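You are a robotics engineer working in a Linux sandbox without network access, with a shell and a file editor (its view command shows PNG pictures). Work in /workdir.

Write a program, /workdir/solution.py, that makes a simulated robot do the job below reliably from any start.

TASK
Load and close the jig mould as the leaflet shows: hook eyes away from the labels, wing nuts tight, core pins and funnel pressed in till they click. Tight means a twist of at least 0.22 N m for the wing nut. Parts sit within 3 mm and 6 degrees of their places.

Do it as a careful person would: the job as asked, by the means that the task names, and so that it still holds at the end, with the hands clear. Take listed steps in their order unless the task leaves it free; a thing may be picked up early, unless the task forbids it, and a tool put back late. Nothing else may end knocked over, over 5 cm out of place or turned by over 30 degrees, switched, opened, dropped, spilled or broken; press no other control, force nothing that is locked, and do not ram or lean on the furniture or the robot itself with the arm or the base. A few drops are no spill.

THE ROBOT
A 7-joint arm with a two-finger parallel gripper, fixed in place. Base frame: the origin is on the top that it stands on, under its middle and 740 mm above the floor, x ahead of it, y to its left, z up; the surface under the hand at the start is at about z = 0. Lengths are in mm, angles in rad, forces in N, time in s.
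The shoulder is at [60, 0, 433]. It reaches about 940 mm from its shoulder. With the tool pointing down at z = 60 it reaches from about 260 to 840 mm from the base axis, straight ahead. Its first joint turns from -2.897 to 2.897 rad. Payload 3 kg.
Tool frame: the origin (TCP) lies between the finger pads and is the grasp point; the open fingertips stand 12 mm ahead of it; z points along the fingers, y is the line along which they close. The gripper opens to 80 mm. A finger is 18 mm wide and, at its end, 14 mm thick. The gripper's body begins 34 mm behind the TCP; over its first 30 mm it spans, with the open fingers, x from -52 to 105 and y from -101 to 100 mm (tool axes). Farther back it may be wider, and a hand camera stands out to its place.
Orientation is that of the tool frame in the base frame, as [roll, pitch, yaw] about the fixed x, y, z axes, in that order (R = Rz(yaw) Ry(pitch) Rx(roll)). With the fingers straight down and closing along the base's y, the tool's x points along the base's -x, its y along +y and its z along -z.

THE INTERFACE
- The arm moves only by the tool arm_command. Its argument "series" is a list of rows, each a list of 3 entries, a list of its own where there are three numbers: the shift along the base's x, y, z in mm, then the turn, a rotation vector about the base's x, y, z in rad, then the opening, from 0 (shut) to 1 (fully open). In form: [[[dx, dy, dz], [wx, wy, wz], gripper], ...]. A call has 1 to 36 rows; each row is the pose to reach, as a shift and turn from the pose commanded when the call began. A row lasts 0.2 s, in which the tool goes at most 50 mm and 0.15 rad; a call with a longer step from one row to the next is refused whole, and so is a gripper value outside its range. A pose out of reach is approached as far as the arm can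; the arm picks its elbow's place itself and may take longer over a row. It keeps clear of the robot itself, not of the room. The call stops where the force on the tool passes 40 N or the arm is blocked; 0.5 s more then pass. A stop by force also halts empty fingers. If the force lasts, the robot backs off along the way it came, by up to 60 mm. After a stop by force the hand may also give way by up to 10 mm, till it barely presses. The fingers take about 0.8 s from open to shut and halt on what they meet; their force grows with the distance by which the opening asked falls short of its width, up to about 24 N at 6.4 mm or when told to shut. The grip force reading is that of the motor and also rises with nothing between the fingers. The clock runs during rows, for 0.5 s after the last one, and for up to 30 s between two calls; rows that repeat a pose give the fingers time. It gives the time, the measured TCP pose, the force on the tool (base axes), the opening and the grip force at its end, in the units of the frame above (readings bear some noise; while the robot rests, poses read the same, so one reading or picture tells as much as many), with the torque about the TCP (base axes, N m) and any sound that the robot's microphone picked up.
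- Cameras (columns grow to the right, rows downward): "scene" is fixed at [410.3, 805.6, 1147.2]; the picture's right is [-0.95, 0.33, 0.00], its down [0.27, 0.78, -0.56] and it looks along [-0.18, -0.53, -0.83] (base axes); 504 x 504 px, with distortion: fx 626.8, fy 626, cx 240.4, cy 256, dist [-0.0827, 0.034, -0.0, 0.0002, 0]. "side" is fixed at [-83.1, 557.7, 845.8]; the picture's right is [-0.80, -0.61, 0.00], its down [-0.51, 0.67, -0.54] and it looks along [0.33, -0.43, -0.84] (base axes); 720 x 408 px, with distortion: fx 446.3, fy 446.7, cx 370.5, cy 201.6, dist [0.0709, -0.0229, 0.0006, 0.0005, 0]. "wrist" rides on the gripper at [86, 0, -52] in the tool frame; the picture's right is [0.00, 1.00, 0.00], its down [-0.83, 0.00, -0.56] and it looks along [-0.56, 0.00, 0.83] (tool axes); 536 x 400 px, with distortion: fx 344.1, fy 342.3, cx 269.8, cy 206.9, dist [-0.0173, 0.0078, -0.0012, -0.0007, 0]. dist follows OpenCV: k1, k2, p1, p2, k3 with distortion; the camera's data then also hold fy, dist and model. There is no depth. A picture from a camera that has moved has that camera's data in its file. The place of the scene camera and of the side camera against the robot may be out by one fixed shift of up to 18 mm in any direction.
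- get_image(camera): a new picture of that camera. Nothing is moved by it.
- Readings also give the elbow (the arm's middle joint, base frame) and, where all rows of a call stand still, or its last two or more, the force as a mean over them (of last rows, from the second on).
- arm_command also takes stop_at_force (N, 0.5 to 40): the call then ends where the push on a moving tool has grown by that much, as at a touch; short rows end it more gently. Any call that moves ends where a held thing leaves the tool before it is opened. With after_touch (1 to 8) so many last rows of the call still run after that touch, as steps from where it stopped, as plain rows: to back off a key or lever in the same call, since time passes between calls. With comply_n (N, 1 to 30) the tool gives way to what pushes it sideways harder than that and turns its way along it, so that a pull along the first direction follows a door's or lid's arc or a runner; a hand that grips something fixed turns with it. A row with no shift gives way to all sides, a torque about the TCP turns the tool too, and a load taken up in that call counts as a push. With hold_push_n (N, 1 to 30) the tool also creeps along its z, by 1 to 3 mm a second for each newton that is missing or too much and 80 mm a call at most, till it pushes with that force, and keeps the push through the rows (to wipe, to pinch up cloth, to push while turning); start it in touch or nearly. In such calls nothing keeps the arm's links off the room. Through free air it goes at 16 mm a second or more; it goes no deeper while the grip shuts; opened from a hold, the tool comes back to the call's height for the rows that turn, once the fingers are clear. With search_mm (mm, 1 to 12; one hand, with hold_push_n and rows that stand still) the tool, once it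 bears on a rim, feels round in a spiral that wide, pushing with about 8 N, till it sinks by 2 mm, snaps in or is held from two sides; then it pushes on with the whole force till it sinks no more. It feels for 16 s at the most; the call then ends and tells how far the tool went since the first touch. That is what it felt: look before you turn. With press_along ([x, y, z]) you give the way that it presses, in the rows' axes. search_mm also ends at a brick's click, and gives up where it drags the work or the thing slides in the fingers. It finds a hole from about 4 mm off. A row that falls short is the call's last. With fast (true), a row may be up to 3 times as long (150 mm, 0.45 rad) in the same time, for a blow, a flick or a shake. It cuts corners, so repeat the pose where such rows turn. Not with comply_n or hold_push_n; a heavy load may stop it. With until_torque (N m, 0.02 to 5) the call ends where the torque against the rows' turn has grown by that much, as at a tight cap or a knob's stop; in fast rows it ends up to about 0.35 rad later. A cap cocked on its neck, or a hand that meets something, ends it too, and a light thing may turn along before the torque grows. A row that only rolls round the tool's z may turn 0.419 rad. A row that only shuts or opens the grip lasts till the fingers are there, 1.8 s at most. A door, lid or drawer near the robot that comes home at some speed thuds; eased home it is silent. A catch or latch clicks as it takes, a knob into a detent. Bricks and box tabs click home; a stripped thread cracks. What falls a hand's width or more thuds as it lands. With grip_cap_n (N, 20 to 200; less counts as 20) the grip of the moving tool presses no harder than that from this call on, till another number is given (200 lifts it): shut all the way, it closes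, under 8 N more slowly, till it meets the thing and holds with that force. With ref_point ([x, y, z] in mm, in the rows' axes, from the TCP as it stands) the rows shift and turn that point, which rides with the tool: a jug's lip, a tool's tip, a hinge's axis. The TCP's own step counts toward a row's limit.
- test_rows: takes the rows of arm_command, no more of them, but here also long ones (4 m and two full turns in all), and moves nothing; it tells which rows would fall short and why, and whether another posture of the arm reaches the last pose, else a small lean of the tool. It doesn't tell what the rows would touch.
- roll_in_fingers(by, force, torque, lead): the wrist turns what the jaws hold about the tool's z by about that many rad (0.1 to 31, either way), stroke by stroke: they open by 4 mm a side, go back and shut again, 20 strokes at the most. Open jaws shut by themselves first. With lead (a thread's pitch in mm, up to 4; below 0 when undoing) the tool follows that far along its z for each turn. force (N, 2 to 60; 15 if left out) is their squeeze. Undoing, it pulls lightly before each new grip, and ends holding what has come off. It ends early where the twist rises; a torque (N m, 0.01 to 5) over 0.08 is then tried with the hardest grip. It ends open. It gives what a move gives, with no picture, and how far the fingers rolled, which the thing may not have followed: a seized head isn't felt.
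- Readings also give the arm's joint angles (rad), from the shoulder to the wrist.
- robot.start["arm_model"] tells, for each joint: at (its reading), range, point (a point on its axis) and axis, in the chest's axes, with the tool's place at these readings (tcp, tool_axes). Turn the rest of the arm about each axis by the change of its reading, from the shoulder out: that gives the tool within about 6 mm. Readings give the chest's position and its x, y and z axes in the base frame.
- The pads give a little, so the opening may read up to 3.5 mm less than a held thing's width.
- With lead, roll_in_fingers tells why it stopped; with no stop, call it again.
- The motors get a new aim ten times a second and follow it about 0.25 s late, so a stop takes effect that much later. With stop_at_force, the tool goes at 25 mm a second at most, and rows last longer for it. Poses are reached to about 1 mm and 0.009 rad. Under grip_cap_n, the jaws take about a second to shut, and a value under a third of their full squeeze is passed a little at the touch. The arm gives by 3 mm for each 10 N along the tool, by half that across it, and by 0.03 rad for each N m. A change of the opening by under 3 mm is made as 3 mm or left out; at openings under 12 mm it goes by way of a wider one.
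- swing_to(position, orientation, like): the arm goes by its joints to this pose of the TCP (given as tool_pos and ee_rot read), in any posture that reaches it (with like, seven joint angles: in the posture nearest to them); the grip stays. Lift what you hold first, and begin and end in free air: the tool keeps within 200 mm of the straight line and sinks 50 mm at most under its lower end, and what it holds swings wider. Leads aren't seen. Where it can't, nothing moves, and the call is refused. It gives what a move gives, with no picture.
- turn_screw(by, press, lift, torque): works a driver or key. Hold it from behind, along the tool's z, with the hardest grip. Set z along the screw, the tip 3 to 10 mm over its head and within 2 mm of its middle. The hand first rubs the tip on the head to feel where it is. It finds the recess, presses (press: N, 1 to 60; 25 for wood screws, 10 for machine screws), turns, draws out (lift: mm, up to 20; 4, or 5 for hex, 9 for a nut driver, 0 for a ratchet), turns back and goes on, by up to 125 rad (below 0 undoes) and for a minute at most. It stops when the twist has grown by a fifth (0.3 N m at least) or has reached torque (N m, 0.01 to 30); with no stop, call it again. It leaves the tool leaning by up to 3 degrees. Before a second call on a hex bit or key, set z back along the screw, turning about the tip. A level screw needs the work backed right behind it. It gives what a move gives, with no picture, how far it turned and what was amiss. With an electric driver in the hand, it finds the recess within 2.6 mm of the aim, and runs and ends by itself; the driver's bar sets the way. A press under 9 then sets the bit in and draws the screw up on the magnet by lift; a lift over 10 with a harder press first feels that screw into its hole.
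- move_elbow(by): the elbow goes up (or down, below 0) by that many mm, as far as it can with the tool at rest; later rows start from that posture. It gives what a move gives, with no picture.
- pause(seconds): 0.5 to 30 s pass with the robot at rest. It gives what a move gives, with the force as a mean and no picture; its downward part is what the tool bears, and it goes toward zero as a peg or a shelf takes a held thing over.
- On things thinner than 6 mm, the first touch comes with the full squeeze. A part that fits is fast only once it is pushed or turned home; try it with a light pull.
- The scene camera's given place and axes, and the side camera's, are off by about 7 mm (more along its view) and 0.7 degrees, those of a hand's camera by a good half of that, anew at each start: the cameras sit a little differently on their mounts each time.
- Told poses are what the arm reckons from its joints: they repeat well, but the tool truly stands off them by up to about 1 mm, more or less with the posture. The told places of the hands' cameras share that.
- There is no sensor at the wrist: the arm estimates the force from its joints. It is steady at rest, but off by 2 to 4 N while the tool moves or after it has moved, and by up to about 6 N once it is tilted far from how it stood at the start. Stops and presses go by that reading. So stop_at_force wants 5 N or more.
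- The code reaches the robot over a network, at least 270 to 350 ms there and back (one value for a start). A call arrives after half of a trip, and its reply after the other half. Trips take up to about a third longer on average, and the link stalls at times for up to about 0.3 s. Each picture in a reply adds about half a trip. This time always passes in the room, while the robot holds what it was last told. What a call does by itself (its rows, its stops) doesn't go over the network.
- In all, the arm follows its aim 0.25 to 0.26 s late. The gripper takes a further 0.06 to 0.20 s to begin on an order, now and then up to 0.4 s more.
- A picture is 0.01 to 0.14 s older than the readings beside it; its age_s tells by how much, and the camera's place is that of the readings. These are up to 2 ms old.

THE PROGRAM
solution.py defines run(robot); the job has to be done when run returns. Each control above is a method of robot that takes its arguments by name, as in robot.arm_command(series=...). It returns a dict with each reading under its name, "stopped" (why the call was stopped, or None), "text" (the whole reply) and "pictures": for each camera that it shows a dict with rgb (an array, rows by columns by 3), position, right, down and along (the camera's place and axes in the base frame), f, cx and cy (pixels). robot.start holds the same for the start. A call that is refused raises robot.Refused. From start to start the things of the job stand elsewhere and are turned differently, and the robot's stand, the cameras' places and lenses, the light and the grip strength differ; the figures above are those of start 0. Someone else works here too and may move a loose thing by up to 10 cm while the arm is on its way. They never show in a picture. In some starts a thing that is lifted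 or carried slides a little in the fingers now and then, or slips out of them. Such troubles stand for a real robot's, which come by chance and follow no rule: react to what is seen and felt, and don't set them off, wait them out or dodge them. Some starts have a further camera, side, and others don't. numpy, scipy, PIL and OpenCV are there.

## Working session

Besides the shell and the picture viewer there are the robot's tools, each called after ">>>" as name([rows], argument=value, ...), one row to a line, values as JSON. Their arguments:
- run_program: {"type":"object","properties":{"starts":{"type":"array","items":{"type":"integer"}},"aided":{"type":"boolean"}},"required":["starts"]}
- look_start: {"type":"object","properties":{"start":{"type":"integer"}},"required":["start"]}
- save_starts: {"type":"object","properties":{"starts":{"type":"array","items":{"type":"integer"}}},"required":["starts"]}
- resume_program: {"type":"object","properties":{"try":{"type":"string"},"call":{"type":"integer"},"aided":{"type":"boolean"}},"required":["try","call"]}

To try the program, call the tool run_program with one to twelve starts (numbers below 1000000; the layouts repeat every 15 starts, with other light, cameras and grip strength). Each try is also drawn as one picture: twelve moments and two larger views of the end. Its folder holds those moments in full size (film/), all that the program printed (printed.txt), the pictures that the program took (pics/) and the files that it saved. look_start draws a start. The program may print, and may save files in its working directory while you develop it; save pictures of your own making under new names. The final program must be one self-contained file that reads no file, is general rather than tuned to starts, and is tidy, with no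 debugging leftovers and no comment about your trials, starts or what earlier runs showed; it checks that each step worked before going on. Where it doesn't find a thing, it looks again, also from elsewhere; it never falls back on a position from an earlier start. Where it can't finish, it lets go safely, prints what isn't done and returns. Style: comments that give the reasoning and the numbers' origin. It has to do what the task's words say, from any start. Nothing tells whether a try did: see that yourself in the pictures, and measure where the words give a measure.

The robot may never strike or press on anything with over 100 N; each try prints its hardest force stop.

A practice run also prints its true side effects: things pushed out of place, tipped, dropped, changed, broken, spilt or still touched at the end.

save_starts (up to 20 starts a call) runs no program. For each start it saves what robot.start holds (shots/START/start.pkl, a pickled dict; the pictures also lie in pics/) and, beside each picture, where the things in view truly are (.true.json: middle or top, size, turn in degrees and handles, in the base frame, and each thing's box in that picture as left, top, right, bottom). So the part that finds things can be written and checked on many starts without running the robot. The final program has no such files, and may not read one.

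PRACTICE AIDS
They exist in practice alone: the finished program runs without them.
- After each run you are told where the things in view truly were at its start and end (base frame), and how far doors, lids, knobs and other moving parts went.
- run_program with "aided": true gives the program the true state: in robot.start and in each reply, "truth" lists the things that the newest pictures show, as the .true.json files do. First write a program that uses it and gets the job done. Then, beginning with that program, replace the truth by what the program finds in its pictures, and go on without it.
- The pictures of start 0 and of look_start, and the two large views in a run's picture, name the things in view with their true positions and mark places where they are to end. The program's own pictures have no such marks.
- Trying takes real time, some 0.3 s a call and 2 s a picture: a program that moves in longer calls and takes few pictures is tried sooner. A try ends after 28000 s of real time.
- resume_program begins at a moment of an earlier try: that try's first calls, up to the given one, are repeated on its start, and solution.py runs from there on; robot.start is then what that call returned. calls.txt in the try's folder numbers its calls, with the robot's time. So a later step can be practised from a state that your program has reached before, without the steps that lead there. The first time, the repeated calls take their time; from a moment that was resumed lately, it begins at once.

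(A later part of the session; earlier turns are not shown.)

```bash
cd /workdir && cat src/e_bench.py
```

```text
# ----------------------------------------------------------------------------------------------
# What stands where
# ----------------------------------------------------------------------------------------------

# The wrist camera's told pose on the hand: it looks 0.597 rad away from the fingers' direction.
TOLD_MOUNT = pose(86.2, 0, -51.9) @ turn([0, -0.597, 0]) @ pose(yaw=PI / 2)
# The hand behind the fingers: its body in two steps, the box on its back, the camera and the wrist.
HAND = boxes((-22, 22, -101, 101, -60, -34), (-32, 32, -101, 101, -100, -50), (-52, -28, -17, 17, -78, -44),
             (22, 105, -16, 16, -66, -34), (-46, 46, -46, 46, -220, -100))
# The robot's own plate, which hangs over the table, and its column with the 30 mm that the controller keeps.
STAND = boxes((-200, 149, -130, 220, 75, 100), (-10, 162, -60, 60, 115, 430), (-10, 135, -100, 100, 115, 430))
CARRY = 115  # at this height every load passes over the studs and nuts, and the arm still reaches its own foot


def finger_boxes(opening, tip=12):
    return np.vstack([boxes((-9, 9, *sorted((side * opening / 2, side * (opening / 2 + out))), z0, z1))
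                      for side in (-1, 1) for out, z0, z1 in ((14.5, -6, tip), (20, -16, -6), (27, -34, -16))])


def raised(place):
    """The tool pose at the carrying height, or higher where it leans so that the camera hangs low."""
    return at_height(place, max(CARRY, 90 + place[2, 3] - lowest(place, HAND)))


class Thing:
    """Something on the table. Once it is in the mould, `seat` is its pose in the mould's frame.

    A `fallen` part may lie anyhow; while it is `astray`, its place is only where it was last known.
    """

    def __init__(self, name, shape, place):
        self.name, self.shape, self.place, self.home = name, shape, place, place
        self.seat, self.fallen, self.astray = None, False, False
        self.parted = None  # where the hand last let go of it
        self.trials = 0  # how often it was sought since it was last picked up

    @property
    def middle(self):
        return apply(self.place, self.shape.middle)


class Bench:
    """The things on the table as the camera has found them, and what the hand holds."""

    def __init__(self, robot, arm):
        self.robot, self.arm, self.mount, self.wood = robot, arm, TOLD_MOUNT, None
        self.things, self.views, self.mould, self.held, self.in_hand = [], [], None, None, None
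        self.ghosts = []  # places at which a fallen part seemed to lie, but the fingers found nothing
        self.strangers = np.zeros((0, 4, 3))  # boxes round whatever else stands near

    def look(self, without=None):
        picture = self.robot.get_image(camera="wrist")["pictures"]["wrist"]
        camera = pose(*picture["position"])
        camera[:3, :3] = Rotation.from_matrix(np.array([picture[axis] for axis in ("right", "down", "along")]).T).as_matrix()
        tool = camera @ inverse(TOLD_MOUNT)
        self.arm.error = tool[:3, 3] - self.arm.reading["tool_pos"]
        if self.held:
            self.held.place = tool @ self.in_hand
        return View(picture, tool, self.arm.width, self.mount, self.wood, self.located(without))

    def located(self, *but):
        return [thing for thing in self.things if not thing.astray and thing not in but]

    def loose(self, name):
        return [thing for thing in self.things if thing.name == name and thing.seat is None]

    def seated(self, name=None):
        return [thing for thing in self.things if thing.seat is not None and name in (None, thing.name)]

    def seat(self, thing, seat):
        thing.seat, thing.place = seat, self.mould.place @ seat

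    # --- room for the hand

    def obstacles(self, *but):
        return np.vstack([STAND] + [moved(thing.place, thing.shape.boxes) for thing in self.located(self.held, *but)])

    def clear(self, path):
        """Whether the hand and its load pass everything that is known by 2 mm or more."""
        solids = [HAND, finger_boxes(self.arm.width)] + ([moved(self.in_hand, self.held.shape.boxes)] if self.held else [])
        solids, obstacles = np.vstack(solids), self.obstacles()
        return all(gap(moved(place, solids), obstacles) > 2 for place in between(path[0], path, 25))

    def travel(self, goal, then=()):
        self.arm.travel(goal, then, self.clear, 30 if self.held else 40)

    def travel_over(self, thing):
        """Stand above a part in the mould, with the fingers closing along the mould or as nearly so as may be."""
        self.arm.rise(CARRY)
        overs = [hand(*thing.middle[:2], CARRY, yaw_of(self.mould.place) + half + aside)
                 for aside in (0, 0.5, -0.5) for half in (-PI / 2, PI / 2)]
        for over in sorted(overs[:2], key=lambda over: np.linalg.norm(turn_between(self.arm.place, over))) + overs[2:]:
            with contextlib.suppress(NoWay):
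                return self.travel(over)
        raise NoWay(f"no way to look at the {thing.name}")

    def free_spots(self):
        """The roomiest spots that are in easy reach and so near the things' first places that the table is known there."""
        homes = np.array([thing.home[:2, 3] for thing in self.things if thing.shape is not LEAFLET])
        solids, azimuth = np.vstack([self.obstacles(), self.strangers]), to_polar(self.mould.place)[1]
        spots = [from_polar([radius, azimuth + aside, 0, 0, 0, 0])[:2, 3] for radius in range(320, 561, 40)
                 for aside in np.arange(-1.5, 1.5, 0.1)]
        rated = [(min(130, gap(boxes((x - 1, x + 1, y - 1, y + 1, 0, 20)), solids)) - 0.03 * distance(pose(x, y), self.arm.place), x, y)
                 for x, y in spots if np.linalg.norm(homes - (x, y), axis=1).min() < 120]
        return [(x, y) for room, x, y in sorted(rated, reverse=True)[:8] if room > 40]

    # --- looking round

    def look_down_at(self, x, y):
        """A picture of that spot from 330 mm, above the leaflets; None if the arm cannot get there.

        The camera looks straight down, except far out, where the arm's reach ends.
        """
        radius, azimuth = to_polar(pose(x, y))[:2]
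        for lean in np.clip((820 - radius) / 300, 0, 1) * np.array([0.597, 0.3, 0]):
            camera = hand(0, 0, 330, 0, lean) @ TOLD_MOUNT
            ahead = camera[0, 3] - camera[2, 3] * camera[0, 2] / camera[2, 2]
            try:
                self.climb()
                self.travel(from_polar([max(radius, 315) - ahead, azimuth, 330, azimuth, 0, lean]))
                return self.look()
            except NoWay:
                continue
        return None

    def climb(self):
        """Come up to the height of the survey, away from the column and from the leaflet."""
        azimuth = to_polar(self.arm.place)[1]
        for aside in (0, 0.4, -0.4, 0.8, -0.8):
            goal = from_polar([350, azimuth + aside, CARRY, azimuth + aside, 0, 0])
            if self.arm.height < 250 and self.clear([goal, at_height(goal, 330)]):
                with contextlib.suppress(NoWay):
                    self.travel(goal, [at_height(goal, 330)])
                    self.arm.go(at_height(goal, 330))
        self.arm.rise(330, 40)

    def descend(self):
        """Come down to the carrying height where there is room."""
        azimuth = to_polar(self.mould.place)[1]
        for aside in (0, 0.4, -0.4, 0.8, -0.8):
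            goal = from_polar([350, azimuth + aside, CARRY, azimuth + aside, 0, 0])
            if self.clear([at_height(goal, 330), goal]) and gap(moved(goal, HAND), self.strangers) > 30:
                with contextlib.suppress(NoWay):
                    self.travel(at_height(goal, 300), [goal])
                    return self.arm.go(goal)
        raise Trouble("no room to bring the hand down")

    def views_of(self, spots):
        """Pictures of the spots, taken in one sweep round the robot from its nearer end."""
        spots = sorted(spots, key=lambda spot: to_polar(pose(*spot))[1])
        ends = [abs(to_polar(pose(*spot))[1] - to_polar(self.arm.place)[1]) for spot in (spots[0], spots[-1])]
        views = [self.look_down_at(*spot) for spot in (spots if ends[0] <= ends[1] else spots[::-1])]
        return [view for view in views if view]

    def views_round(self, spot):
        """Up to three pictures of a spot from close by, each from another side."""
        views, arm = [], self.arm
        radius, azimuth = to_polar(pose(*spot[:2]))[:2]
        yaws = list(yaw_of(arm.place) + np.arange(0, 2 * PI, PI / 4))
        while yaws and len(views) < 3:
            yaws.sort(key=lambda yaw: abs(wrapped(yaw - yaw_of(arm.place))))
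            with contextlib.suppress(NoWay):
                self.travel(from_polar([np.clip(radius, 225, 720), azimuth, CARRY + 25, yaws.pop(0), 0, 0]))
                views.append(self.look())
        return views

    def sightings(self, kind, views):
        """The poses at which the views show a kind of thing that is not yet known, the surest first."""
        found, height = [], kind.height
        for view in views:
            eye = view.camera[:3, 3]
            for score, place in view.search(kind, height, view.middle(), 380):
                top = apply(place, kind.rings[0][1].mean(0))
                behind = (eye + (top - eye) * (eye[2] + 2) / (eye[2] - top[2]))[None]
                taller = [thing for thing in self.located() if thing.place[2, 3] + thing.shape.top > height + 3
                          and not (thing.shape is HOLDER and kind.shape in IN_HOLES)]
                if not any(thing.shape.hides(apply(inverse(thing.place), behind), apply(inverse(thing.place), eye), 2)[0]
                           for thing in taller):
                    found.append((score, place))
        # What stands at the height that was assumed is seen at the same place from elsewhere.
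        ranked = [(score + 0.3 * max([other for other, there in found if there is not place and distance(there, place) < 4],
                                     default=0), place) for score, place in found if score > 0.48 and to_polar(place)[0] < 880]
        places = []
        for _, place in sorted(ranked, key=lambda sighting: -sighting[0]):
            if all(distance(place, other) > 18 for other in places + [thing.place for thing in self.loose(kind.name)]):
                places.append(place)
        return places

    def enter(self, wanted, views):
        """Add the things that the views show, up to the wanted numbers. Tells whether all are known."""
        for name, count in wanted.items():
            missing = count - len(self.loose(name))
            if missing > 0:
                self.things += [Thing(name, KINDS[name].shape, place) for place in self.sightings(KINDS[name], views)[:missing]]
        return all(len(self.loose(name)) == count for name, count in wanted.items())

    def find_mould(self):
        """Look round the robot till the mould's base is seen, and calibrate the camera on the way."""
        views = []
        for radius, degrees in ((320, (-90, -55, -20, 15, 50)), (580, range(-100, 61, 27)), (380, (-160, -125, 85, 120, 155))):
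            views += self.views_of([AXIS + radius * np.array([np.cos(a), np.sin(a)]) for a in np.radians(degrees)])
            # Most of what is seen is the table's top; all tints are judged against its colour.
            self.wood = np.median([chroma(view.image[::4, ::4]) for view in views], (0, 1, 2))
            for view in views:
                view.wood = self.wood
            self.mount = calibrate(views, TOLD_MOUNT)
            if self.enter({"mould base": 1}, views):
                self.mould = self.things[0]
                return views
        raise Trouble("the mould's base was not found")

    def find_mould_again(self):
        """Seek the mould round its last place, by its cover once that is on."""
        top = self.uppermost()
        for x, y in ((0, 0), (0, 90), (-110, 40), (110, 40)):
            view = self.look_down_at(*apply(self.mould.place, (x, y, 0))[:2])
            if view is None:
                continue
            if self.fit_mould(view) > 0.4:
                return
            view.things = []
            for score, place in view.search(KINDS[top.name], top.place[2, 3], top.place[:2, 3], 150)[:1]:
                if score > 0.35:
                    self.move_mould(at_height(place, 0))
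                    self.mould.home = self.mould.place
                    return
        raise Trouble("the mould was not found again")

    def survey(self, wanted):
        """Find the wanted loose things anew: round the mould first, then further out, then by the robot."""
        first = self.mould is None
        views = self.find_mould() if first else self.find_mould_again() or []
        former = [thing for name in wanted for thing in self.loose(name) if thing.astray or not thing.fallen]
        self.things = [thing for thing in self.things if thing not in former]
        rounds = [[(-290, -60), (-290, 120), (0, 190), (280, 100), (280, -60)],
                  [(-430, -150), (-450, 50), (-330, 270), (-130, 60), (130, 60), (330, 270), (450, 50), (430, -170)]]
        for spots in rounds:
            views += self.views_of(apply(self.mould.place, [(*spot, 0) for spot in spots])[:, :2])
            if first and spots is rounds[0]:
                self.mount = calibrate(views, self.mount, [(BASE, self.mould.place)])
                self.enter({"leaflet": 1}, views)
            if self.enter(wanted, views):
                break
        self.views = views
        self.enter_rack(views)
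        self.enter_holder()
        # What is no longer found may have been knocked over; it is sought from close by when its turn comes.
        for thing in sorted(former, key=lambda old: -min([distance(old.place, new.place) for new in self.loose(old.name)], default=0)):
            if len(self.loose(thing.name)) < wanted[thing.name]:
                self.things.append(thing)
                self.lose(thing)
        if first:
            self.enter_strangers(views)
        self.descend()

    def enter_holder(self):
        """The pins wait in a row along one side of their holder, the funnel on the other."""
        pins, funnels = ([thing.place[:2, 3] for thing in self.loose(name) if not thing.fallen] for name in ("core pin", "funnel"))
        if len(pins) == 4 and funnels:
            middle = np.mean(pins, 0)
            along, across = np.linalg.svd(pins - middle)[2]
            place = pose(*middle + across * np.dot(funnels[0] - middle, across) / 2, 0, np.arctan2(along[1], along[0]))
            self.things = [thing for thing in self.things if thing.shape is not HOLDER] + [Thing("holder", HOLDER, place)]

    def enter_rack(self, views):
        """The hooks' rack lies under any hook that waits, in one of four ways."""
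        hooks = [hook for hook in self.loose("hook") if not hook.fallen]
        places = [at_height(hook.place @ pose(-x), 0) for hook in hooks[:1] for x in POCKETS]
        fits = [(support * len(view.visible_edges(RACK, place)), place) for view in views for guess in places
                for place, support in [view.fit(RACK, guess, [3, 3, 0, 0, 0, 0.03])]]
        if fits:
            place = max(fits, key=lambda fit: fit[0])[1]
            if not self.loose("rack"):
                self.things.append(Thing("rack", RACK, place))
            self.loose("rack")[0].place = place

    def enter_strangers(self, views):
        """Put boxes round the spots near the parts through which no view sees the table's wood."""
        parts = np.array([thing.place[:2, 3] for thing in self.things if thing.name != "leaflet"])
        spots = dots(*(np.arange(low - 200, high + 200, 15) for low, high in zip(parts.min(0), parts.max(0))), 0)
        spots = spots[np.linalg.norm(spots[:, None, :2] - parts, axis=2).min(1) < 200]
        for middle, *edges in self.obstacles():
            flat = np.array([edge * (1, 1, 0) for edge in edges if np.hypot(*edge[:2]) > 1])
            along = np.abs((spots - middle) @ unit(flat).T) - np.linalg.norm(flat, axis=1)
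            spots = spots[along.max(1) > 45]
        heights = np.zeros(len(spots))
        standing = np.ones(len(spots), bool)
        for z in (10, 50, 90, 130):
            shown, free = np.zeros(len(spots), bool), np.zeros(len(spots), bool)
            for view in views:
                shows = view.shows(spots + (0, 0, z))
                shown |= shows
                free |= shows & (view.likeness(("wood", ring(4, z)), np.c_[spots, heights * 0]) > 0.3)
            standing &= ~free & (shown | (z > 10))
            heights[standing] = z + 30
        self.strangers = boxes(*[(x - 8, x + 8, y - 8, y + 8, 0, top) for (x, y, _), top in zip(spots, heights) if top])

    # --- parts that have fallen

    def lose(self, thing):
        if thing is self.held:
            thing.place, self.held = self.arm.place @ self.in_hand, None
        if thing.parted is None:
            thing.parted = thing.middle
        thing.seat, thing.fallen, thing.astray = None, True, True

    def refute(self, thing):
        """Note that the fallen part could not be taken where it seemed to lie."""
        self.ghosts.append(thing.middle)
        self.lose(thing)

    def find_again(self, thing, seat):
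        """Seek a part that has gone astray: where it was last, and round about unless it is plainly there."""
        self.arm.rise(CARRY)
        self.arm.grip(80)
        spots = [thing.parted, *(thing.parted + ring(135, 0, count=6))]
        score, place = 0.2, None
        for spot in [thing.middle] + spots[int(np.hypot(*(thing.middle - thing.parted)[:2]) < 40):]:
            views = self.views_round(spot)
            if self.back_in_hole(thing, views):
                thing.place, thing.fallen, thing.astray = thing.home, False, False
                return
            in_seat = [self.mould.place @ seat @ pose(z=up) for up in (0, 3, 6, 9)]
            for sighting in seek_fallen(thing.name, views, spot, 85, in_seat) if len(views) > 1 else ():
                if sighting[0] > score and self.may_lie(thing, sighting[1]):
                    score, place = sighting
            if score > (0.48 if FALLEN[thing.name][0] == "pale" else 0.85):  # no mere likeness scores so high
                break
        if place is None:
            raise Lost(f"the {thing.name} was not found again")
        thing.place, thing.astray = place, False

    def back_in_hole(self, thing, views):
        """Whether two views show the part standing in the holder as it did at first."""
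        return thing.shape in IN_HOLES and sum(
            score > 0.45 and distance(place, thing.home) < 4 for view in views
            for score, place in view.search(KINDS[thing.name], thing.home[2, 3], thing.home[:2, 3], 5, most=1)) > 1

    def may_lie(self, thing, place):
        """Whether a sighting can be the part: it is no other one, and none that was tried in vain."""
        middle = apply(place, thing.shape.middle)
        for other in self.located():
            if other.shape in (thing.shape, DOWEL, PIN, NUT) and np.hypot(*(other.middle - middle)[:2]) < 6 \
                    and abs(other.middle - middle)[2] < other.shape.size + 2:
                return False
        # A pin on its head looks much like one that stands in a hole.
        holes = [thing.home, *(self.mould.place @ pose(x + PIN_X, PIN_Y) for x in POCKETS)]
        if thing.shape is PIN and place[2, 2] > 0.8 and all(np.hypot(*(hole - place)[:2, 3]) > 4 for hole in holes):
            return False
        return sum(np.linalg.norm(middle - ghost) < 6 for ghost in self.ghosts) < 3

    # --- measuring from close by

    def measure(self, thing, reach=12):
        """Measure a loose thing anew. Tells whether it is still within reach of where it was."""
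        view, twist = self.look(without=thing), 0.3 * bool(KINDS[thing.name].period)
        if thing.fallen:
            if view.shown(thing.shape, thing.place) < 0.7:  # it lies behind something
                return True
            score, place = refine(thing.name, thing.place, [view], [1, 1, 0, 0, 0, 1 / thing.shape.size])
            found = score > 0.15
        else:
            place, support = view.locate(thing.shape, thing.place, reach, twist, [3, 3, 0, 0, 0, twist / 4])
            found = support > (0.3 if distance(place, thing.place) < 2 else 0.45)  # in the shade its edges are faint
        if found:
            thing.place = place
        return found

    def follow(self, thing, riders, reach):
        """Measure a thing that is slid about, and move what lies on it along."""
        self.arm.grip(80)
        place, support = self.look(without=thing).locate(thing.shape, thing.place, reach, reach / 50, [2, 2, 0, 0, 0, 0.03])
        if support < 0.3:
            raise Lost(f"the {thing.name} is not where it was")
        if thing.shape is RACK:  # its long rails do not show a shift along them
            place = place @ pose(-(inverse(thing.place) @ place)[0, 3])
        for member in (*riders, thing):
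            member.place = place @ inverse(thing.place) @ member.place

    def measure_mould(self, view, reach=20):
        """Measure the mould anew. Tells whether it is still within reach of where it was."""
        before, top = self.mould.place, self.uppermost()
        if self.fit_mould(view) > 0.4:
            return True
        place, _ = view.locate(top.shape, top.place, reach, 0.1, [2, 2, 0, 0, 0, 0.03], top)
        self.move_mould(at_height(place, before[2, 3]))
        if self.fit_mould(view) > 0.45:
            return True
        self.move_mould(before)
        return False

    def uppermost(self):
        return (self.seated("cover") or [self.mould])[0]

    def fit_mould(self, view):
        """Fit the base together with all that is seated in it, and give the share of edges explained."""
        start = self.mould.place
        members = [(self.mould, np.eye(4))] + [(thing, thing.seat) for thing in self.seated() if thing.shape in (COVER, INSERT)]
        sights = [(view, thing.shape, lambda change, seat=seat: adjusted(start, change) @ seat, thing) for thing, seat in members]
        change, support = fit_edges(sights, [3, 3, 0.6, 0.003, 0.003, 0.02], (7, 5, 3, 2, 1.5, 1.5))
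        counts = [len(view.visible_edges(shape, placing(change), but)) for _, shape, placing, but in sights]
        support = np.dot(support, counts) / max(sum(counts), 1)
        if support > 0.4:
            self.move_mould(adjusted(start, change))
        return support

    def move_mould(self, place):
        """It stands on the table, whose height the arm knows to about 1 mm."""
        self.mould.place = pose(*place[:2, 3], np.clip(place[2, 3], -1.2, 1.2), yaw_of(place))
        for thing in self.seated():
            thing.place = self.mould.place @ thing.seat

    def measure_held(self, view):
        """Find the load's pose in the hand, and give the share of its edges that is explained.

        It is taken to be where it was, unless a slide or a turn between the pads fits clearly better.
        """
        thing = self.held

        def fitted(start, doubt):
            sight = view, thing.shape, lambda change: adjusted(view.tool, change) @ start, thing
            change, support = fit_edges([sight], doubt, (4, 2.5, 1.5, 1.5))
            return support[0], adjusted(np.eye(4), change) @ start

        def oddness(in_hand):
            """A part seen end on looks alike when it is turned and when it is shifted; the lesser move is believed."""
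            return 0.01 * distance(in_hand, self.in_hand) + 0.6 * np.linalg.norm(turn_between(in_hand, self.in_hand))

        support, in_hand = fitted(self.in_hand, [0.6, 0.3, 0.4, 0.008, 0.012, 0.008])
        slides = np.array([pose(x, 0, z) @ turn([0, pitch, 0]) @ self.in_hand for x in np.arange(-16, 16.1)
                           for z in np.arange(-5, 14.1) for pitch in np.arange(-0.42, 0.43, 0.07)])
        edges = view.visible_edges(thing.shape, thing.place, thing)
        if len(edges) < 6:
            return 0.0
        scores = view.agreement(edges[::len(edges) // 90 + 1], view.tool @ slides, 1.5).reshape(-1, 13)
        level = slides.reshape(-1, 13, 4, 4)[np.argsort(-scores[:, 6])[:9:3], 6]
        merit = support - oddness(in_hand) + 0.06
        for slide in (*level, *slides[np.argsort(-scores.ravel())[:40:8]]):
            other_support, other = fitted(slide, [1.5, 0.3, 1.5, 0.01, 0.04, 0.01])
            # A slide along the line of sight hardly shows, so a better fit is no evidence of one.
            pixels = view.project(edges, view.tool @ np.array([self.in_hand, other]))[0]
            if other_support - oddness(other) > merit and np.linalg.norm(pixels[0] - pixels[1], axis=1).mean() > 3:
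                merit, support, in_hand = other_support - oddness(other), other_support, other
        self.in_hand, thing.place = in_hand, view.tool @ in_hand
        return support
```

```bash
cd /workdir && sed -n 1,250p src/f_hands.py
```

```text
# ----------------------------------------------------------------------------------------------
# Picking up and bringing to the mould
# ----------------------------------------------------------------------------------------------

GIVE = 3.7  # by so much the pads' give may lessen the reading of a width


class Grip:
    """The hand's pose on a part, the opening to come with, and the width that a good hold reads."""

    def __init__(self, place, opening, width, cost=0.0, may_swivel=False):
        self.place, self.opening, self.width, self.cost = place, opening, width, cost
        self.least = 0.3 if may_swivel else max(0.3, width - GIVE)

    def way(self, thing):
        """The hand's poses on its way to the thing: at the carrying height, 40 mm off, and there."""
        there = thing.place @ self.place
        near = there @ pose(z=-40)
        return raised(near), near, there


def tips_at(x, y, z, yaw, lean):
    """The tool pose that has the fingertips at that point; the more they lean, the more it is their lower corner."""
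    aside = np.clip(13 * lean, -9, 9)
    return hand(x, y, z + (9 - abs(aside)) * abs(np.sin(lean)), yaw, lean) @ pose(aside, 0, -12)


def all_round(z, opening, width):
    return [Grip(tips_at(0, 0, z, yaw, lean), opening, width, 1.5 * abs(lean))
            for yaw in np.arange(0, 2 * PI, PI / 8) for lean in LEANS]


# On the table the camera limits the lean one way, and the box on the hand's back the other.
LEANS = (0, 0.3, -0.35, 0.55, 0.84)
ACROSS = (-PI / 2, PI / 2)  # the fingers close along the part's x
# The fingertips reach 12 mm past the TCP; these heights leave them 2 mm or more above what lies beneath.
GRIPS = {
    INSERT: [Grip(hand(0, y, 23.5, yaw, lean), 48, 31.5, cost + 1.5 * abs(lean)) for yaw in ACROSS
             for y, cost in ((-14, 0), (-26, 0.15), (25, 0.15), (32, 0.4)) for lean in (0, -0.2, 0.2, -0.4)]
    + [Grip(hand(0, 0, 23.5, yaw, lean), 80, 71.5, 0.8 + 1.5 * abs(lean)) for yaw in (0, PI) for lean in (0, -0.2, -0.4)],
    HOOK: [Grip(hand(-9, 7.5, 10.2, yaw), 16, 1.2) for yaw in ACROSS],  # by its shank, over the rack's channel
    DOWEL: all_round(25, 30, 11.2),
    COVER: [Grip(hand(0, BOSS_Y, 25, yaw), 56, 31.7) for yaw in ACROSS],
    WASHER: all_round(2.5, 40, 20.6),
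    # Up to 0.5 rad off its wings the pads still hold the nut by its hub.
    NUT: [Grip(hand(0, 0, 14.5, yaw + aside), 34, 15.2, abs(aside) / 2) for yaw in (0, PI) for aside in (0, -0.42, 0.42)]
    + [Grip(hand(0, 0, 14.5, yaw), 54, 37.2, 0.6) for yaw in ACROSS],
    PIN: all_round(2.5, 28, 12.8),
    FUNNEL: all_round(5, 46, 29.6),
}


# Where a part that lies anyhow can be pinched: spot, closing line (None for any round its axis), opening, width.
PINCHES = {
    INSERT: [((0, y, 9), (1, 0, 0), 48, 31.5) for y in (-20, 26)] + [((0, 0, 9), (0, 1, 0), 80, 71.5)]
    + [((0, y, 9), (0, 0, 1), 34, 17.5) for y in (-26, 26)],
    HOOK: [((-9, y, 1.1), (1, 0, 0), 16, 1.2) for y in (7.5, 3.5, 11.5)],
    DOWEL: [((0, 0, 35), None, 30, 11.2)],
    COVER: [],
    WASHER: [((0, 0, 4), None, 40, 20.6)],
    NUT: [((0, 0, 14), (1, 0, 0), 54, 37.2)],
    PIN: [((0, 0, 10), None, 28, 12.8)],
    FUNNEL: [((0, 0, 13), None, 46, 29.6)],
}


def tips_height(thing, z):
    """How low the fingertips go to take a fallen part at that height.

    A hook's wire is so thin that they have to go down till they touch what it lies on.
    """
    return z - 3.5 if thing.shape is HOOK else max(z - 8, thing.shape.foot(thing.place) + 1.5)


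def pinches(thing, leans=LEANS):
    """Grips from above with a level closing line, however the part lies."""
    place, grips = thing.place, []
    for spot, closing, opening, width in PINCHES[thing.shape]:
        x, y, z = apply(place, spot)
        z = tips_height(thing, z)
        if closing:
            lines = [place[:3, :3] @ closing]
        else:
            lines = [unit(np.cross(place[:3, 2], (0, 0, 1)))] if tilt_of(place) > 0.3 else circle(0, 0, 0, 1, 8, 0, PI)[:, :3]
        grips += [Grip(inverse(place) @ tips_at(x, y, z, np.arctan2(-line[0], line[1]) + half, lean), opening, width, 0.2 + abs(lean))
                  for line in lines if abs(line[2]) < 0.4 for half in (0, PI) for lean in leans]
    return grips


def snatches(thing):
    """Grips from any side and off the middle, to get a part out of a corner."""
    back, grips = inverse(thing.place), []
    points = apply(thing.place, thing.shape.contours(apply(back, thing.middle + (0, 0, 1e3)))[:, :3])
    along = np.linalg.svd(points[:, :2] - points[:, :2].mean(0))[2][0]
    for aside in np.arange(0, 2 * PI, PI / 8):
        frame = pose(*thing.middle[:2], 0, np.arctan2(along[1], along[0]) + aside)
        x, y, z = apply(inverse(frame), points).T
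        for at in np.arange(-24, 25, 4):
            # The fingers are 18 mm wide. They must overlap the part by 3 mm, and pass all that is near them.
            held, passed = np.abs(x - at) < 6, np.abs(x - at) < 11
            if held.sum() > 2 and np.ptp(y[passed]) < 74:
                low, high = y[passed].min(), y[passed].max()
                height = tips_height(thing, (z[held].min() + z[held].max()) / 2)
                grips += [Grip(back @ frame @ tips_at(at, (low + high) / 2, height, 0, lean), min(80, high - low + 8), high - low,
                               0.03 * abs(at) + 0.4 * abs(np.sin(2 * aside)) + abs(lean), True) for lean in LEANS[:4]]
    return grips


def right_way_up(thing):
    """Whether it can go to its seat as it lies. A pin that lies on its side can: the hand leans one way to
    pick it up and the other to put it in."""
    return thing.place[2, 2] > (-0.4 if thing.shape in IN_HOLES else 0.7)


def seating_grips(thing):
    """The grips in which a part can be put into its seat."""
    if not right_way_up(thing):
        return []
    if thing.shape is HOOK and thing.fallen:
        return pinches(thing)
    if thing.place[2, 2] > 0.7:
        return GRIPS[thing.shape]
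    return [grip for grip in pinches(thing) if grip.place[2, 2] < -0.3]


def rolling(thing):
    """Grips in which a part that is not the right way up can be rolled towards that, and by how much.

    From one end of the leans to the other is 68 degrees, and the part drops the rest of a quarter turn.
    A hook has no side to rest on, so it is tipped past the upright, with the hand high enough for that.
    """
    first, last = (0.79, -0.95) if thing.shape is HOOK else (-0.35, 0.84)
    return [grip for grip in pinches(thing, [first]) if not right_way_up(thing) and
            (thing.place @ grip.place @ turn([0, last - first, 0]) @ inverse(grip.place))[2, 2] > thing.place[2, 2] + 0.4], last - first


def touches(spots):
    """Ways to rest the shut fingertips, or one of the open ones, on one of these spots."""
    ways = []
    for spot, yaw, lean, aside in itertools.product(spots, np.arange(0, 2 * PI, PI / 8), (0, -0.3, 0.3, -0.5, 0.6), (0, -47, 47)):
        place = hand(*spot, yaw, lean) @ pose(7 * np.sign(lean), aside, -12)
        ways.append(Grip(place, 80 * bool(aside), 0, 0.5 * bool(aside) + 1.5 * abs(lean) + 0.004 * np.hypot(*spot[:2])))
    return ways


# The heavy mould slides out from between the pads unless one of them is behind the boss that it is drawn by.
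TOWS = [Grip(hand(0, BOSS_Y, 27, yaw + aside), 56, 31.7, 2 * abs(aside)) for yaw in (0, PI)
        for aside in np.arange(-1.05, 1.1, 0.15)]
TOUCHES = {INSERT: touches(dots((-10, 0, 10), (-26, 26), 18)), RACK: touches(dots(np.arange(-72, 73, 24), (-19,), 18)),
           WASHER: touches([(0, 0, 8)])}
ANY_TURN = (DOWEL, WASHER, NUT, PIN, FUNNEL)  # these may go to their seats turned in any way


def awkwardness(place):
    """The wrist is at ease with the camera towards the robot, but near the column with it outwards."""
    radius, azimuth, _, yaw = to_polar(place)[:4]
    return 0.12 * abs(wrapped(yaw - azimuth - PI * (radius < 300)))


class Hands:
    """Chooses grips, picks parts up and brings them over their seats."""

    def __init__(self, arm, bench):
        self.arm, self.bench, self.known_reach = arm, bench, {}
        self.mishaps = []  # the hand's poses in grips that came to nothing
        self.grip = self.origin = None  # how the load is held, and where it was taken from

    def in_reach(self, place):
        """Whether the arm's model finds a way down to the pose."""
        key = tuple(np.round(to_polar(place) / (15, 0.06, 15, 0.1, 0.1, 0.1)))
        if key not in self.known_reach:
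            self.known_reach[key] = bool(self.arm.routes(self.arm.place, self.arm.joints, raised(place), [place], lambda path: True))
        return self.known_reach[key]

    def crowding(self, thing, grip, slack=0.0):
        """A cost for how closely the hand would pass other things on its way to the grip."""
        # A fallen part may lie on other things, which the fingertips are then free to touch.
        solids = np.vstack([HAND, finger_boxes(grip.opening, 6.5 if thing.fallen else 12)])
        solids = np.vstack([moved(place, solids) for place in between(grip.way(thing)[0], grip.way(thing)[1:], 20)])
        room = gap(solids, self.bench.obstacles(thing))
        if room + slack < (1.5 if thing.fallen else 2.5) or lowest(thing.place @ grip.place, HAND) + slack < 4:
            return np.inf
        return 0.03 * max(0, 12 - room) + 0.06 * max(0, 20 - gap(solids, self.bench.strangers))

    def seat_options(self, shape, seat, grip):
        """The seat, turned in the ways that are open to the part in this grip, the easiest first."""
        seats, solids, obstacles = [seat], HAND, self.bench.obstacles()
        if shape in ANY_TURN:
            seats = [spun(seat, yaw - yaw_of(seat @ grip)) for yaw in np.arange(0, 2 * PI, PI / 6)]
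            solids = np.vstack([HAND, finger_boxes(2 * shape.rounds[0, 2] + 12, 5)])
        options = []
        for option in seats:
            there = self.bench.mould.place @ option @ grip
            way = np.vstack([moved(there, HAND), *(moved(shifted(there, z=up), solids) for up in (12, 30, 50))])
            if lowest(there, HAND) > 4 and gap(way, obstacles) > 3:
                options.append((awkwardness(there) + 0.5 * abs(np.cos(yaw_of(option @ grip))), option, there))
        return sorted(options, key=lambda option: option[0])

    def plans(self, things, seat=None, grips=None):
        """The (thing, grip) that can be picked up and, if a seat is given, put there: the best first."""
        ways = []
        for thing in things:
            for grip in seating_grips(thing) if grips is None else grips:
                there = thing.place @ grip.place
                mishaps = sum(np.abs((there - mishap)[:3] * (20, 20, 20, 1)).max() < 4 for mishap in self.mishaps)
                ways.append((grip.cost + awkwardness(there) + 0.7 * mishaps, thing, grip))
        ways.sort(key=lambda way: way[0])
        for first in range(0, len(ways), 48):  # the rest is dear to work out, so the most promising go first
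            plans = []
            for cost, thing, grip in ways[first:first + 48]:
                cost += self.crowding(thing, grip)
                if cost < np.inf:
                    options = [(0, None, None)] if seat is None else self.seat_options(thing.shape, seat, grip.place)
                    plans += [(cost + options[0][0], thing, grip, options)] if options else []
            for _, thing, grip, options in sorted(plans, key=lambda plan: plan[0]):
                if self.in_reach(thing.place @ grip.place) and any(there is None or self.in_reach(there) for _, _, there in options):
                    yield thing, grip

    def come_over(self, plans, shift=(0, 0)):
        """Go above the first of the plans that the arm can follow; None if there is none."""
        self.arm.rise(CARRY)
        for thing, grip in itertools.islice(plans, 40):
            high, near, there = grip.way(thing)
            with contextlib.suppress(NoWay):
                self.bench.travel(high, [near, there, shifted(there, *shift)])
                return thing, grip
        return None

    def stand_over(self, point, depth):
        """An upright pose at the point from which the hand can go so far down, and up again.

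        Close to the column the arm may have to take another posture for it.
        """
        arm = self.arm
        overs = [hand(*point, yaw_of(arm.place) + half) for half in (0, PI)]
        if arm.reaches([at_height(overs[0], arm.height), shifted(overs[0], z=-depth), shifted(overs[0], z=25)]):
            return overs[0]
        arm.rise(CARRY)
        for over in overs:
            with contextlib.suppress(NoWay):
                self.bench.travel(at_height(over, CARRY), [shifted(over, z=-depth)])
                return over
        raise Trouble("the hand cannot stand over the part")

    def make_room(self, thing, parts, seat):
        """Slide a thing by the shortest free way to where the parts (itself, or those on it) can be taken."""
        bench, group = self.bench, [thing, *(part for part in parts if part is not thing)]
        places, others = [member.place for member in group], bench.obstacles(*group)
        least = min(4, gap(moved(thing.place, thing.shape.boxes), others) - 0.5)
        for (room, cost), reach, angle in itertools.product(((20, 0.2), (8, 0.5)), range(30, 151, 20), np.arange(0, 2 * PI, PI / 8)):
```

```bash
cd /workdir && sed -n 250,500p src/f_hands.py
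```

```text
        for (room, cost), reach, angle in itertools.product(((20, 0.2), (8, 0.5)), range(30, 151, 20), np.arange(0, 2 * PI, PI / 8)):
            shift = reach * np.array([np.cos(angle), np.sin(angle)])
            way = [moved(shifted(thing.place, *shift * share), thing.shape.boxes) for share in np.arange(0.125, 1.1, 0.125)]
            if gap(np.vstack(way), others) < least or gap(way[-1], np.vstack([others, bench.strangers])) < 15:
                continue
            for member, place in zip(group, places):
                member.place = shifted(place, *shift)
            roomy = all(any(gap(moved(part.place @ grip.place, HAND), others) > room
                            for _, grip in self.plans([part], seat, [grip for grip in GRIPS[part.shape] if grip.cost < cost]))
                        for part in parts)
            for member, place in zip(group, places):
                member.place = place
            if roomy and self.slide(thing, shift, group[1:]):
                return
        raise NoWay(f"no room can be made round the {thing.name}")

    def slide(self, thing, shift, riders=()):
        """Draw a thing along the table under a fingertip. Tells whether the hand had a way to do so."""
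        arm, bench = self.arm, self.bench
        others = bench.obstacles(thing, *riders)

        def free(touch):
            solids = moved(thing.place @ touch.place, np.vstack([HAND, finger_boxes(touch.opening)]))
            return all(gap(moved(pose(*np.multiply(shift, share)), solids), others) > 2.5 for share in np.arange(0, 1.1, 0.125))

        ways = sorted(TOUCHES[thing.shape], key=lambda touch: touch.cost + awkwardness(thing.place @ touch.place))
        plan = self.come_over(((thing, touch) for touch in ways if free(touch) and self.crowding(thing, touch) < np.inf), shift)
        if plan is None:
            return False
        bench.follow(thing, riders, 8)
        _, near, there = plan[1].way(thing)
        arm.grip(plan[1].opening)
        arm.go(at_height(near, arm.height), near, there @ pose(z=-8), step=20)
        arm.feel(there @ pose(z=6))
        start = arm.place
        # The pads hold better than the table does; the push is kept above the error of its reading.
        arm.press(9, 3)
        for goal in between(start, [shifted(start, *shift)], 16):
            if arm.height < start[2, 3] - 5:  # the fingertip is slipping off
                break
            arm.press(9, 0, between(arm.place, [at_height(goal, arm.height)], 4))
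        arm.ease()
        for member in (thing, *riders):
            member.place = shifted(member.place, *(arm.place - start)[:2, 3])
        arm.go(arm.place @ pose(z=-40), step=15)
        arm.rise(CARRY)
        bench.follow(thing, riders, 30)
        return True

    def pick(self, thing, grip):
        """From above the thing: look twice, since it may have been moved, and take it."""
        arm, bench = self.arm, self.bench
        arm.grip(grip.opening)
        self.mishaps.append(thing.place @ grip.place)  # till the part is in its seat
        try:
            for _ in range(2):
                if not bench.measure(thing) or self.crowding(thing, grip, 1.2) == np.inf:
                    raise Lost(f"the {thing.name} is not where it was")
                _, near, there = grip.way(thing)
                if arm.height > near[2, 3] + 10:
                    arm.go(at_height(near, arm.height), near, step=25)
            self.close_on(thing, grip, near, there)
        except Lost as trouble:
            if not thing.fallen:
                raise
            bench.refute(thing)
            raise Trouble(trouble)
        # The pads centre and square the part across themselves; along them it stays as it lay.
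        x, _, z = (inverse(arm.place) @ there)[:3, 3]
        bench.held, bench.in_hand, self.grip, self.origin = thing, pose(x, 0, z) @ inverse(grip.place), grip, thing.place
        thing.parted = None
        arm.rise(arm.height + 15, step=5)  # pins and dowels are drawn out of holes
        arm.rise(CARRY)

    def close_on(self, thing, grip, near, there):
        arm = self.arm
        arm.trim(near)
        goal = shifted(arm.place, *(there - near)[:2, 3], there[2, 3] - arm.height)
        # The force reading swings in a quick move, so a stop counts only if it comes again in a slow one.
        arm.feel(goal @ pose(z=-8), step=3, force=7)
        if arm.feel(goal, step=1) and distance(arm.place, goal) > (4.5 if thing.fallen else 2):
            arm.go(near, step=15)
            raise Lost(f"the fingers touched something on their way to the {thing.name}")
        if not grip.least < arm.grip(0) < grip.width + 2.5:
            arm.grip(grip.opening)
            arm.go(near, step=15)
            raise Lost(f"the fingers did not close on the {thing.name}")

    def holds(self):
        return self.bench.held is not None and self.arm.width > max(0.3, self.grip.least - GIVE)

    def check_hold(self, view):
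        thing = self.bench.held
        if not self.holds() or self.bench.measure_held(view) < 0.3:
            raise Trouble(f"the {thing.name} is no longer in the fingers as it was")

    def bring(self, seat, hover):
        """Hold the load `hover` mm over its seat, as measured in pictures that show both."""
        arm, bench = self.arm, self.bench
        for _, seat, there in self.seat_options(bench.held.shape, seat, inverse(bench.in_hand)):
            with contextlib.suppress(NoWay):
                bench.travel(raised(there), [there])
                break
        else:
            raise NoWay(f"no way to the seat of the {bench.held.name}")
        self.align(seat, hover)
        return seat

    def align(self, seat, hover):
        arm, bench = self.arm, self.bench
        for _ in range(5):
            view = bench.look()
            self.check_hold(view)
            # A camera that looks nearly level cannot measure the mould, and the cover may hide it.
            if view.camera[2, 2] < -0.5 and not bench.measure_mould(view) and bench.held.shape is not COVER:
                raise Lost("the mould is not where it was")
            goal = shifted(bench.mould.place @ seat, z=hover) @ inverse(bench.in_hand)
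            if gap(moved(shifted(goal, z=-hover), HAND), bench.obstacles()) < 1:
                raise Trouble(f"the {bench.held.name} has turned in the fingers")
            settled = distance(arm.place, goal) < 2 and np.linalg.norm(turn_between(arm.place, goal)) < 0.03
            if arm.height > goal[2, 3] + 8:
                arm.go(at_height(goal, arm.height), shifted(goal, z=3), step=20)
            if arm.trim(goal) and settled:
                arm.trim(goal)
            if settled:
                return
        raise Trouble(f"the {bench.held.name} does not keep still in the fingers")

    def above(self, seat):
        """How far the load still is above its seat."""
        return (self.arm.place @ self.bench.in_hand - self.bench.mould.place @ seat)[2, 3]

    def set_down(self, place):
        """Set the load down in that pose, which may be in a hole of the holder."""
        arm, bench, thing = self.arm, self.bench, self.bench.held
        there = place @ inverse(bench.in_hand)
        bench.travel(raised(there), [there])
        arm.go(shifted(there, z=16), step=20)
        arm.trim(shifted(there, z=16))
        arm.lower(there[2, 3] - 2, step=1.2)
        if thing.shape in IN_HOLES and not thing.fallen and arm.height > there[2, 3] + 4:
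            arm.press(10, 5, search_mm=4)
        thing.place, bench.held = place, None
        arm.grip(self.grip.opening)
        arm.go(arm.place @ pose(z=-40), step=15)
        if thing.fallen or not bench.measure(thing, 5):
            bench.lose(thing)

    def put_back(self):
        """Take the load back to where it was; a part that had fallen goes to a free spot instead."""
        arm, bench = self.arm, self.bench
        arm.ease()
        arm.rise(arm.height + 15, step=5)
        arm.rise(CARRY)
        bench.measure_held(bench.look())
        if not bench.held.fallen:
            with contextlib.suppress(NoWay):
                return self.set_down(self.origin)
        self.set_aside(0, lambda: True)

    def set_aside(self, roll, will_do):
        """Set the load down on a free spot as it lay, but rolled by so much, and if possible so that `will_do` holds."""
        bench, thing = self.bench, self.bench.held
        thing.fallen = True
        tool = self.origin @ self.grip.place @ turn([0, roll, 0])
        height = tool[2, 3] - min(thing.shape.foot(tool @ bench.in_hand), lowest(tool, finger_boxes(0)), lowest(tool, HAND) - 7)
        others = np.vstack([bench.obstacles(), bench.strangers])
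        tools = [spun(shifted(tool, *np.array((x, y, height)) - tool[:3, 3]), yaw) for x, y in bench.free_spots()
                 for yaw in np.arange(0, 2 * PI, PI / 4)]
        # Room on both sides of the spot leaves the choice from which of them to take the part up again.
        rooms = [min(gap(moved(spun(there, half), HAND), others) for half in (0, PI)) for there in tools]
        tools = [there for _, there in sorted(zip(rooms, tools), key=lambda way: awkwardness(way[1]) - 0.02 * min(way[0], 40))
                 if gap(moved(there, HAND), others) > 8 and self.in_reach(there)][:24]
        for strict, there in itertools.product((True, False), tools):
            thing.place = there @ bench.in_hand
            if not strict or will_do():
                with contextlib.suppress(NoWay):
                    return self.set_down(thing.place)
        raise NoWay(f"no free spot for the {thing.name}")

    def rearrange(self, thing, seat):
        """Roll a part over, or else move it to where it is better to get at. Tells whether there was a way to."""
        def goes_on():
            return any(self.plans([thing], seat)) or any(self.plans([thing], grips=rolling(thing)[0]))

        for grips, roll in (rolling(thing), (seating_grips(thing) + pinches(thing), 0), (snatches(thing), 0)):
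            plan = self.come_over(self.plans([thing], grips=grips))
            if plan:
                self.pick(*plan)
                self.set_aside(roll, lambda: roll or goes_on())
                return True
        return False

    def draw_mould(self, goal, near_enough):
        """Slide the covered mould along the table, by the cover's boss, till its middle is at the goal."""
        arm, bench = self.arm, self.bench
        cover = bench.seated("cover")[0]
        for _ in range(5):
            shift = goal - bench.mould.place[:2, 3]
            if np.hypot(*shift) < near_enough:
                return
            for shift in np.outer((1, 0.8, 0.6), shift):
                tows = [tow for tow in TOWS if gap(moved(shifted(cover.place @ tow.place, *shift), HAND), STAND) > 3]
                plan = self.come_over(self.plans([cover], grips=tows), shift)
                if plan:
                    break
            else:
                raise NoWay("no way to the cover's boss")
            arm.grip(plan[1].opening)
            if not bench.measure_mould(bench.look()):
                raise Lost("the mould is not where it was")
            _, near, there = plan[1].way(cover)
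            arm.go(near, step=20)
            self.close_on(cover, plan[1], near, there)
            # The arm and the pads give by about 6 mm before the mould follows.
            arm.command(between(arm.place, [shifted(arm.place, *shift + 6 * unit(shift))], 4))
            bench.move_mould(shifted(bench.mould.place, *shift))
            arm.grip(70)
            arm.rise(CARRY)
            if not bench.measure_mould(bench.look(), 40):
                raise Lost("the mould has not followed the hand")
        raise Trouble("the mould cannot be slid along the table")

    def let_go(self, seat, more):
        """Open by so much more than the part's width and leave it in the mould."""
        thing, self.bench.held = self.bench.held, None
        self.bench.seat(thing, seat)
        self.arm.ease()
        self.arm.grip(self.grip.width + more)
        self.arm.rise(self.arm.height + 25, step=12)
```

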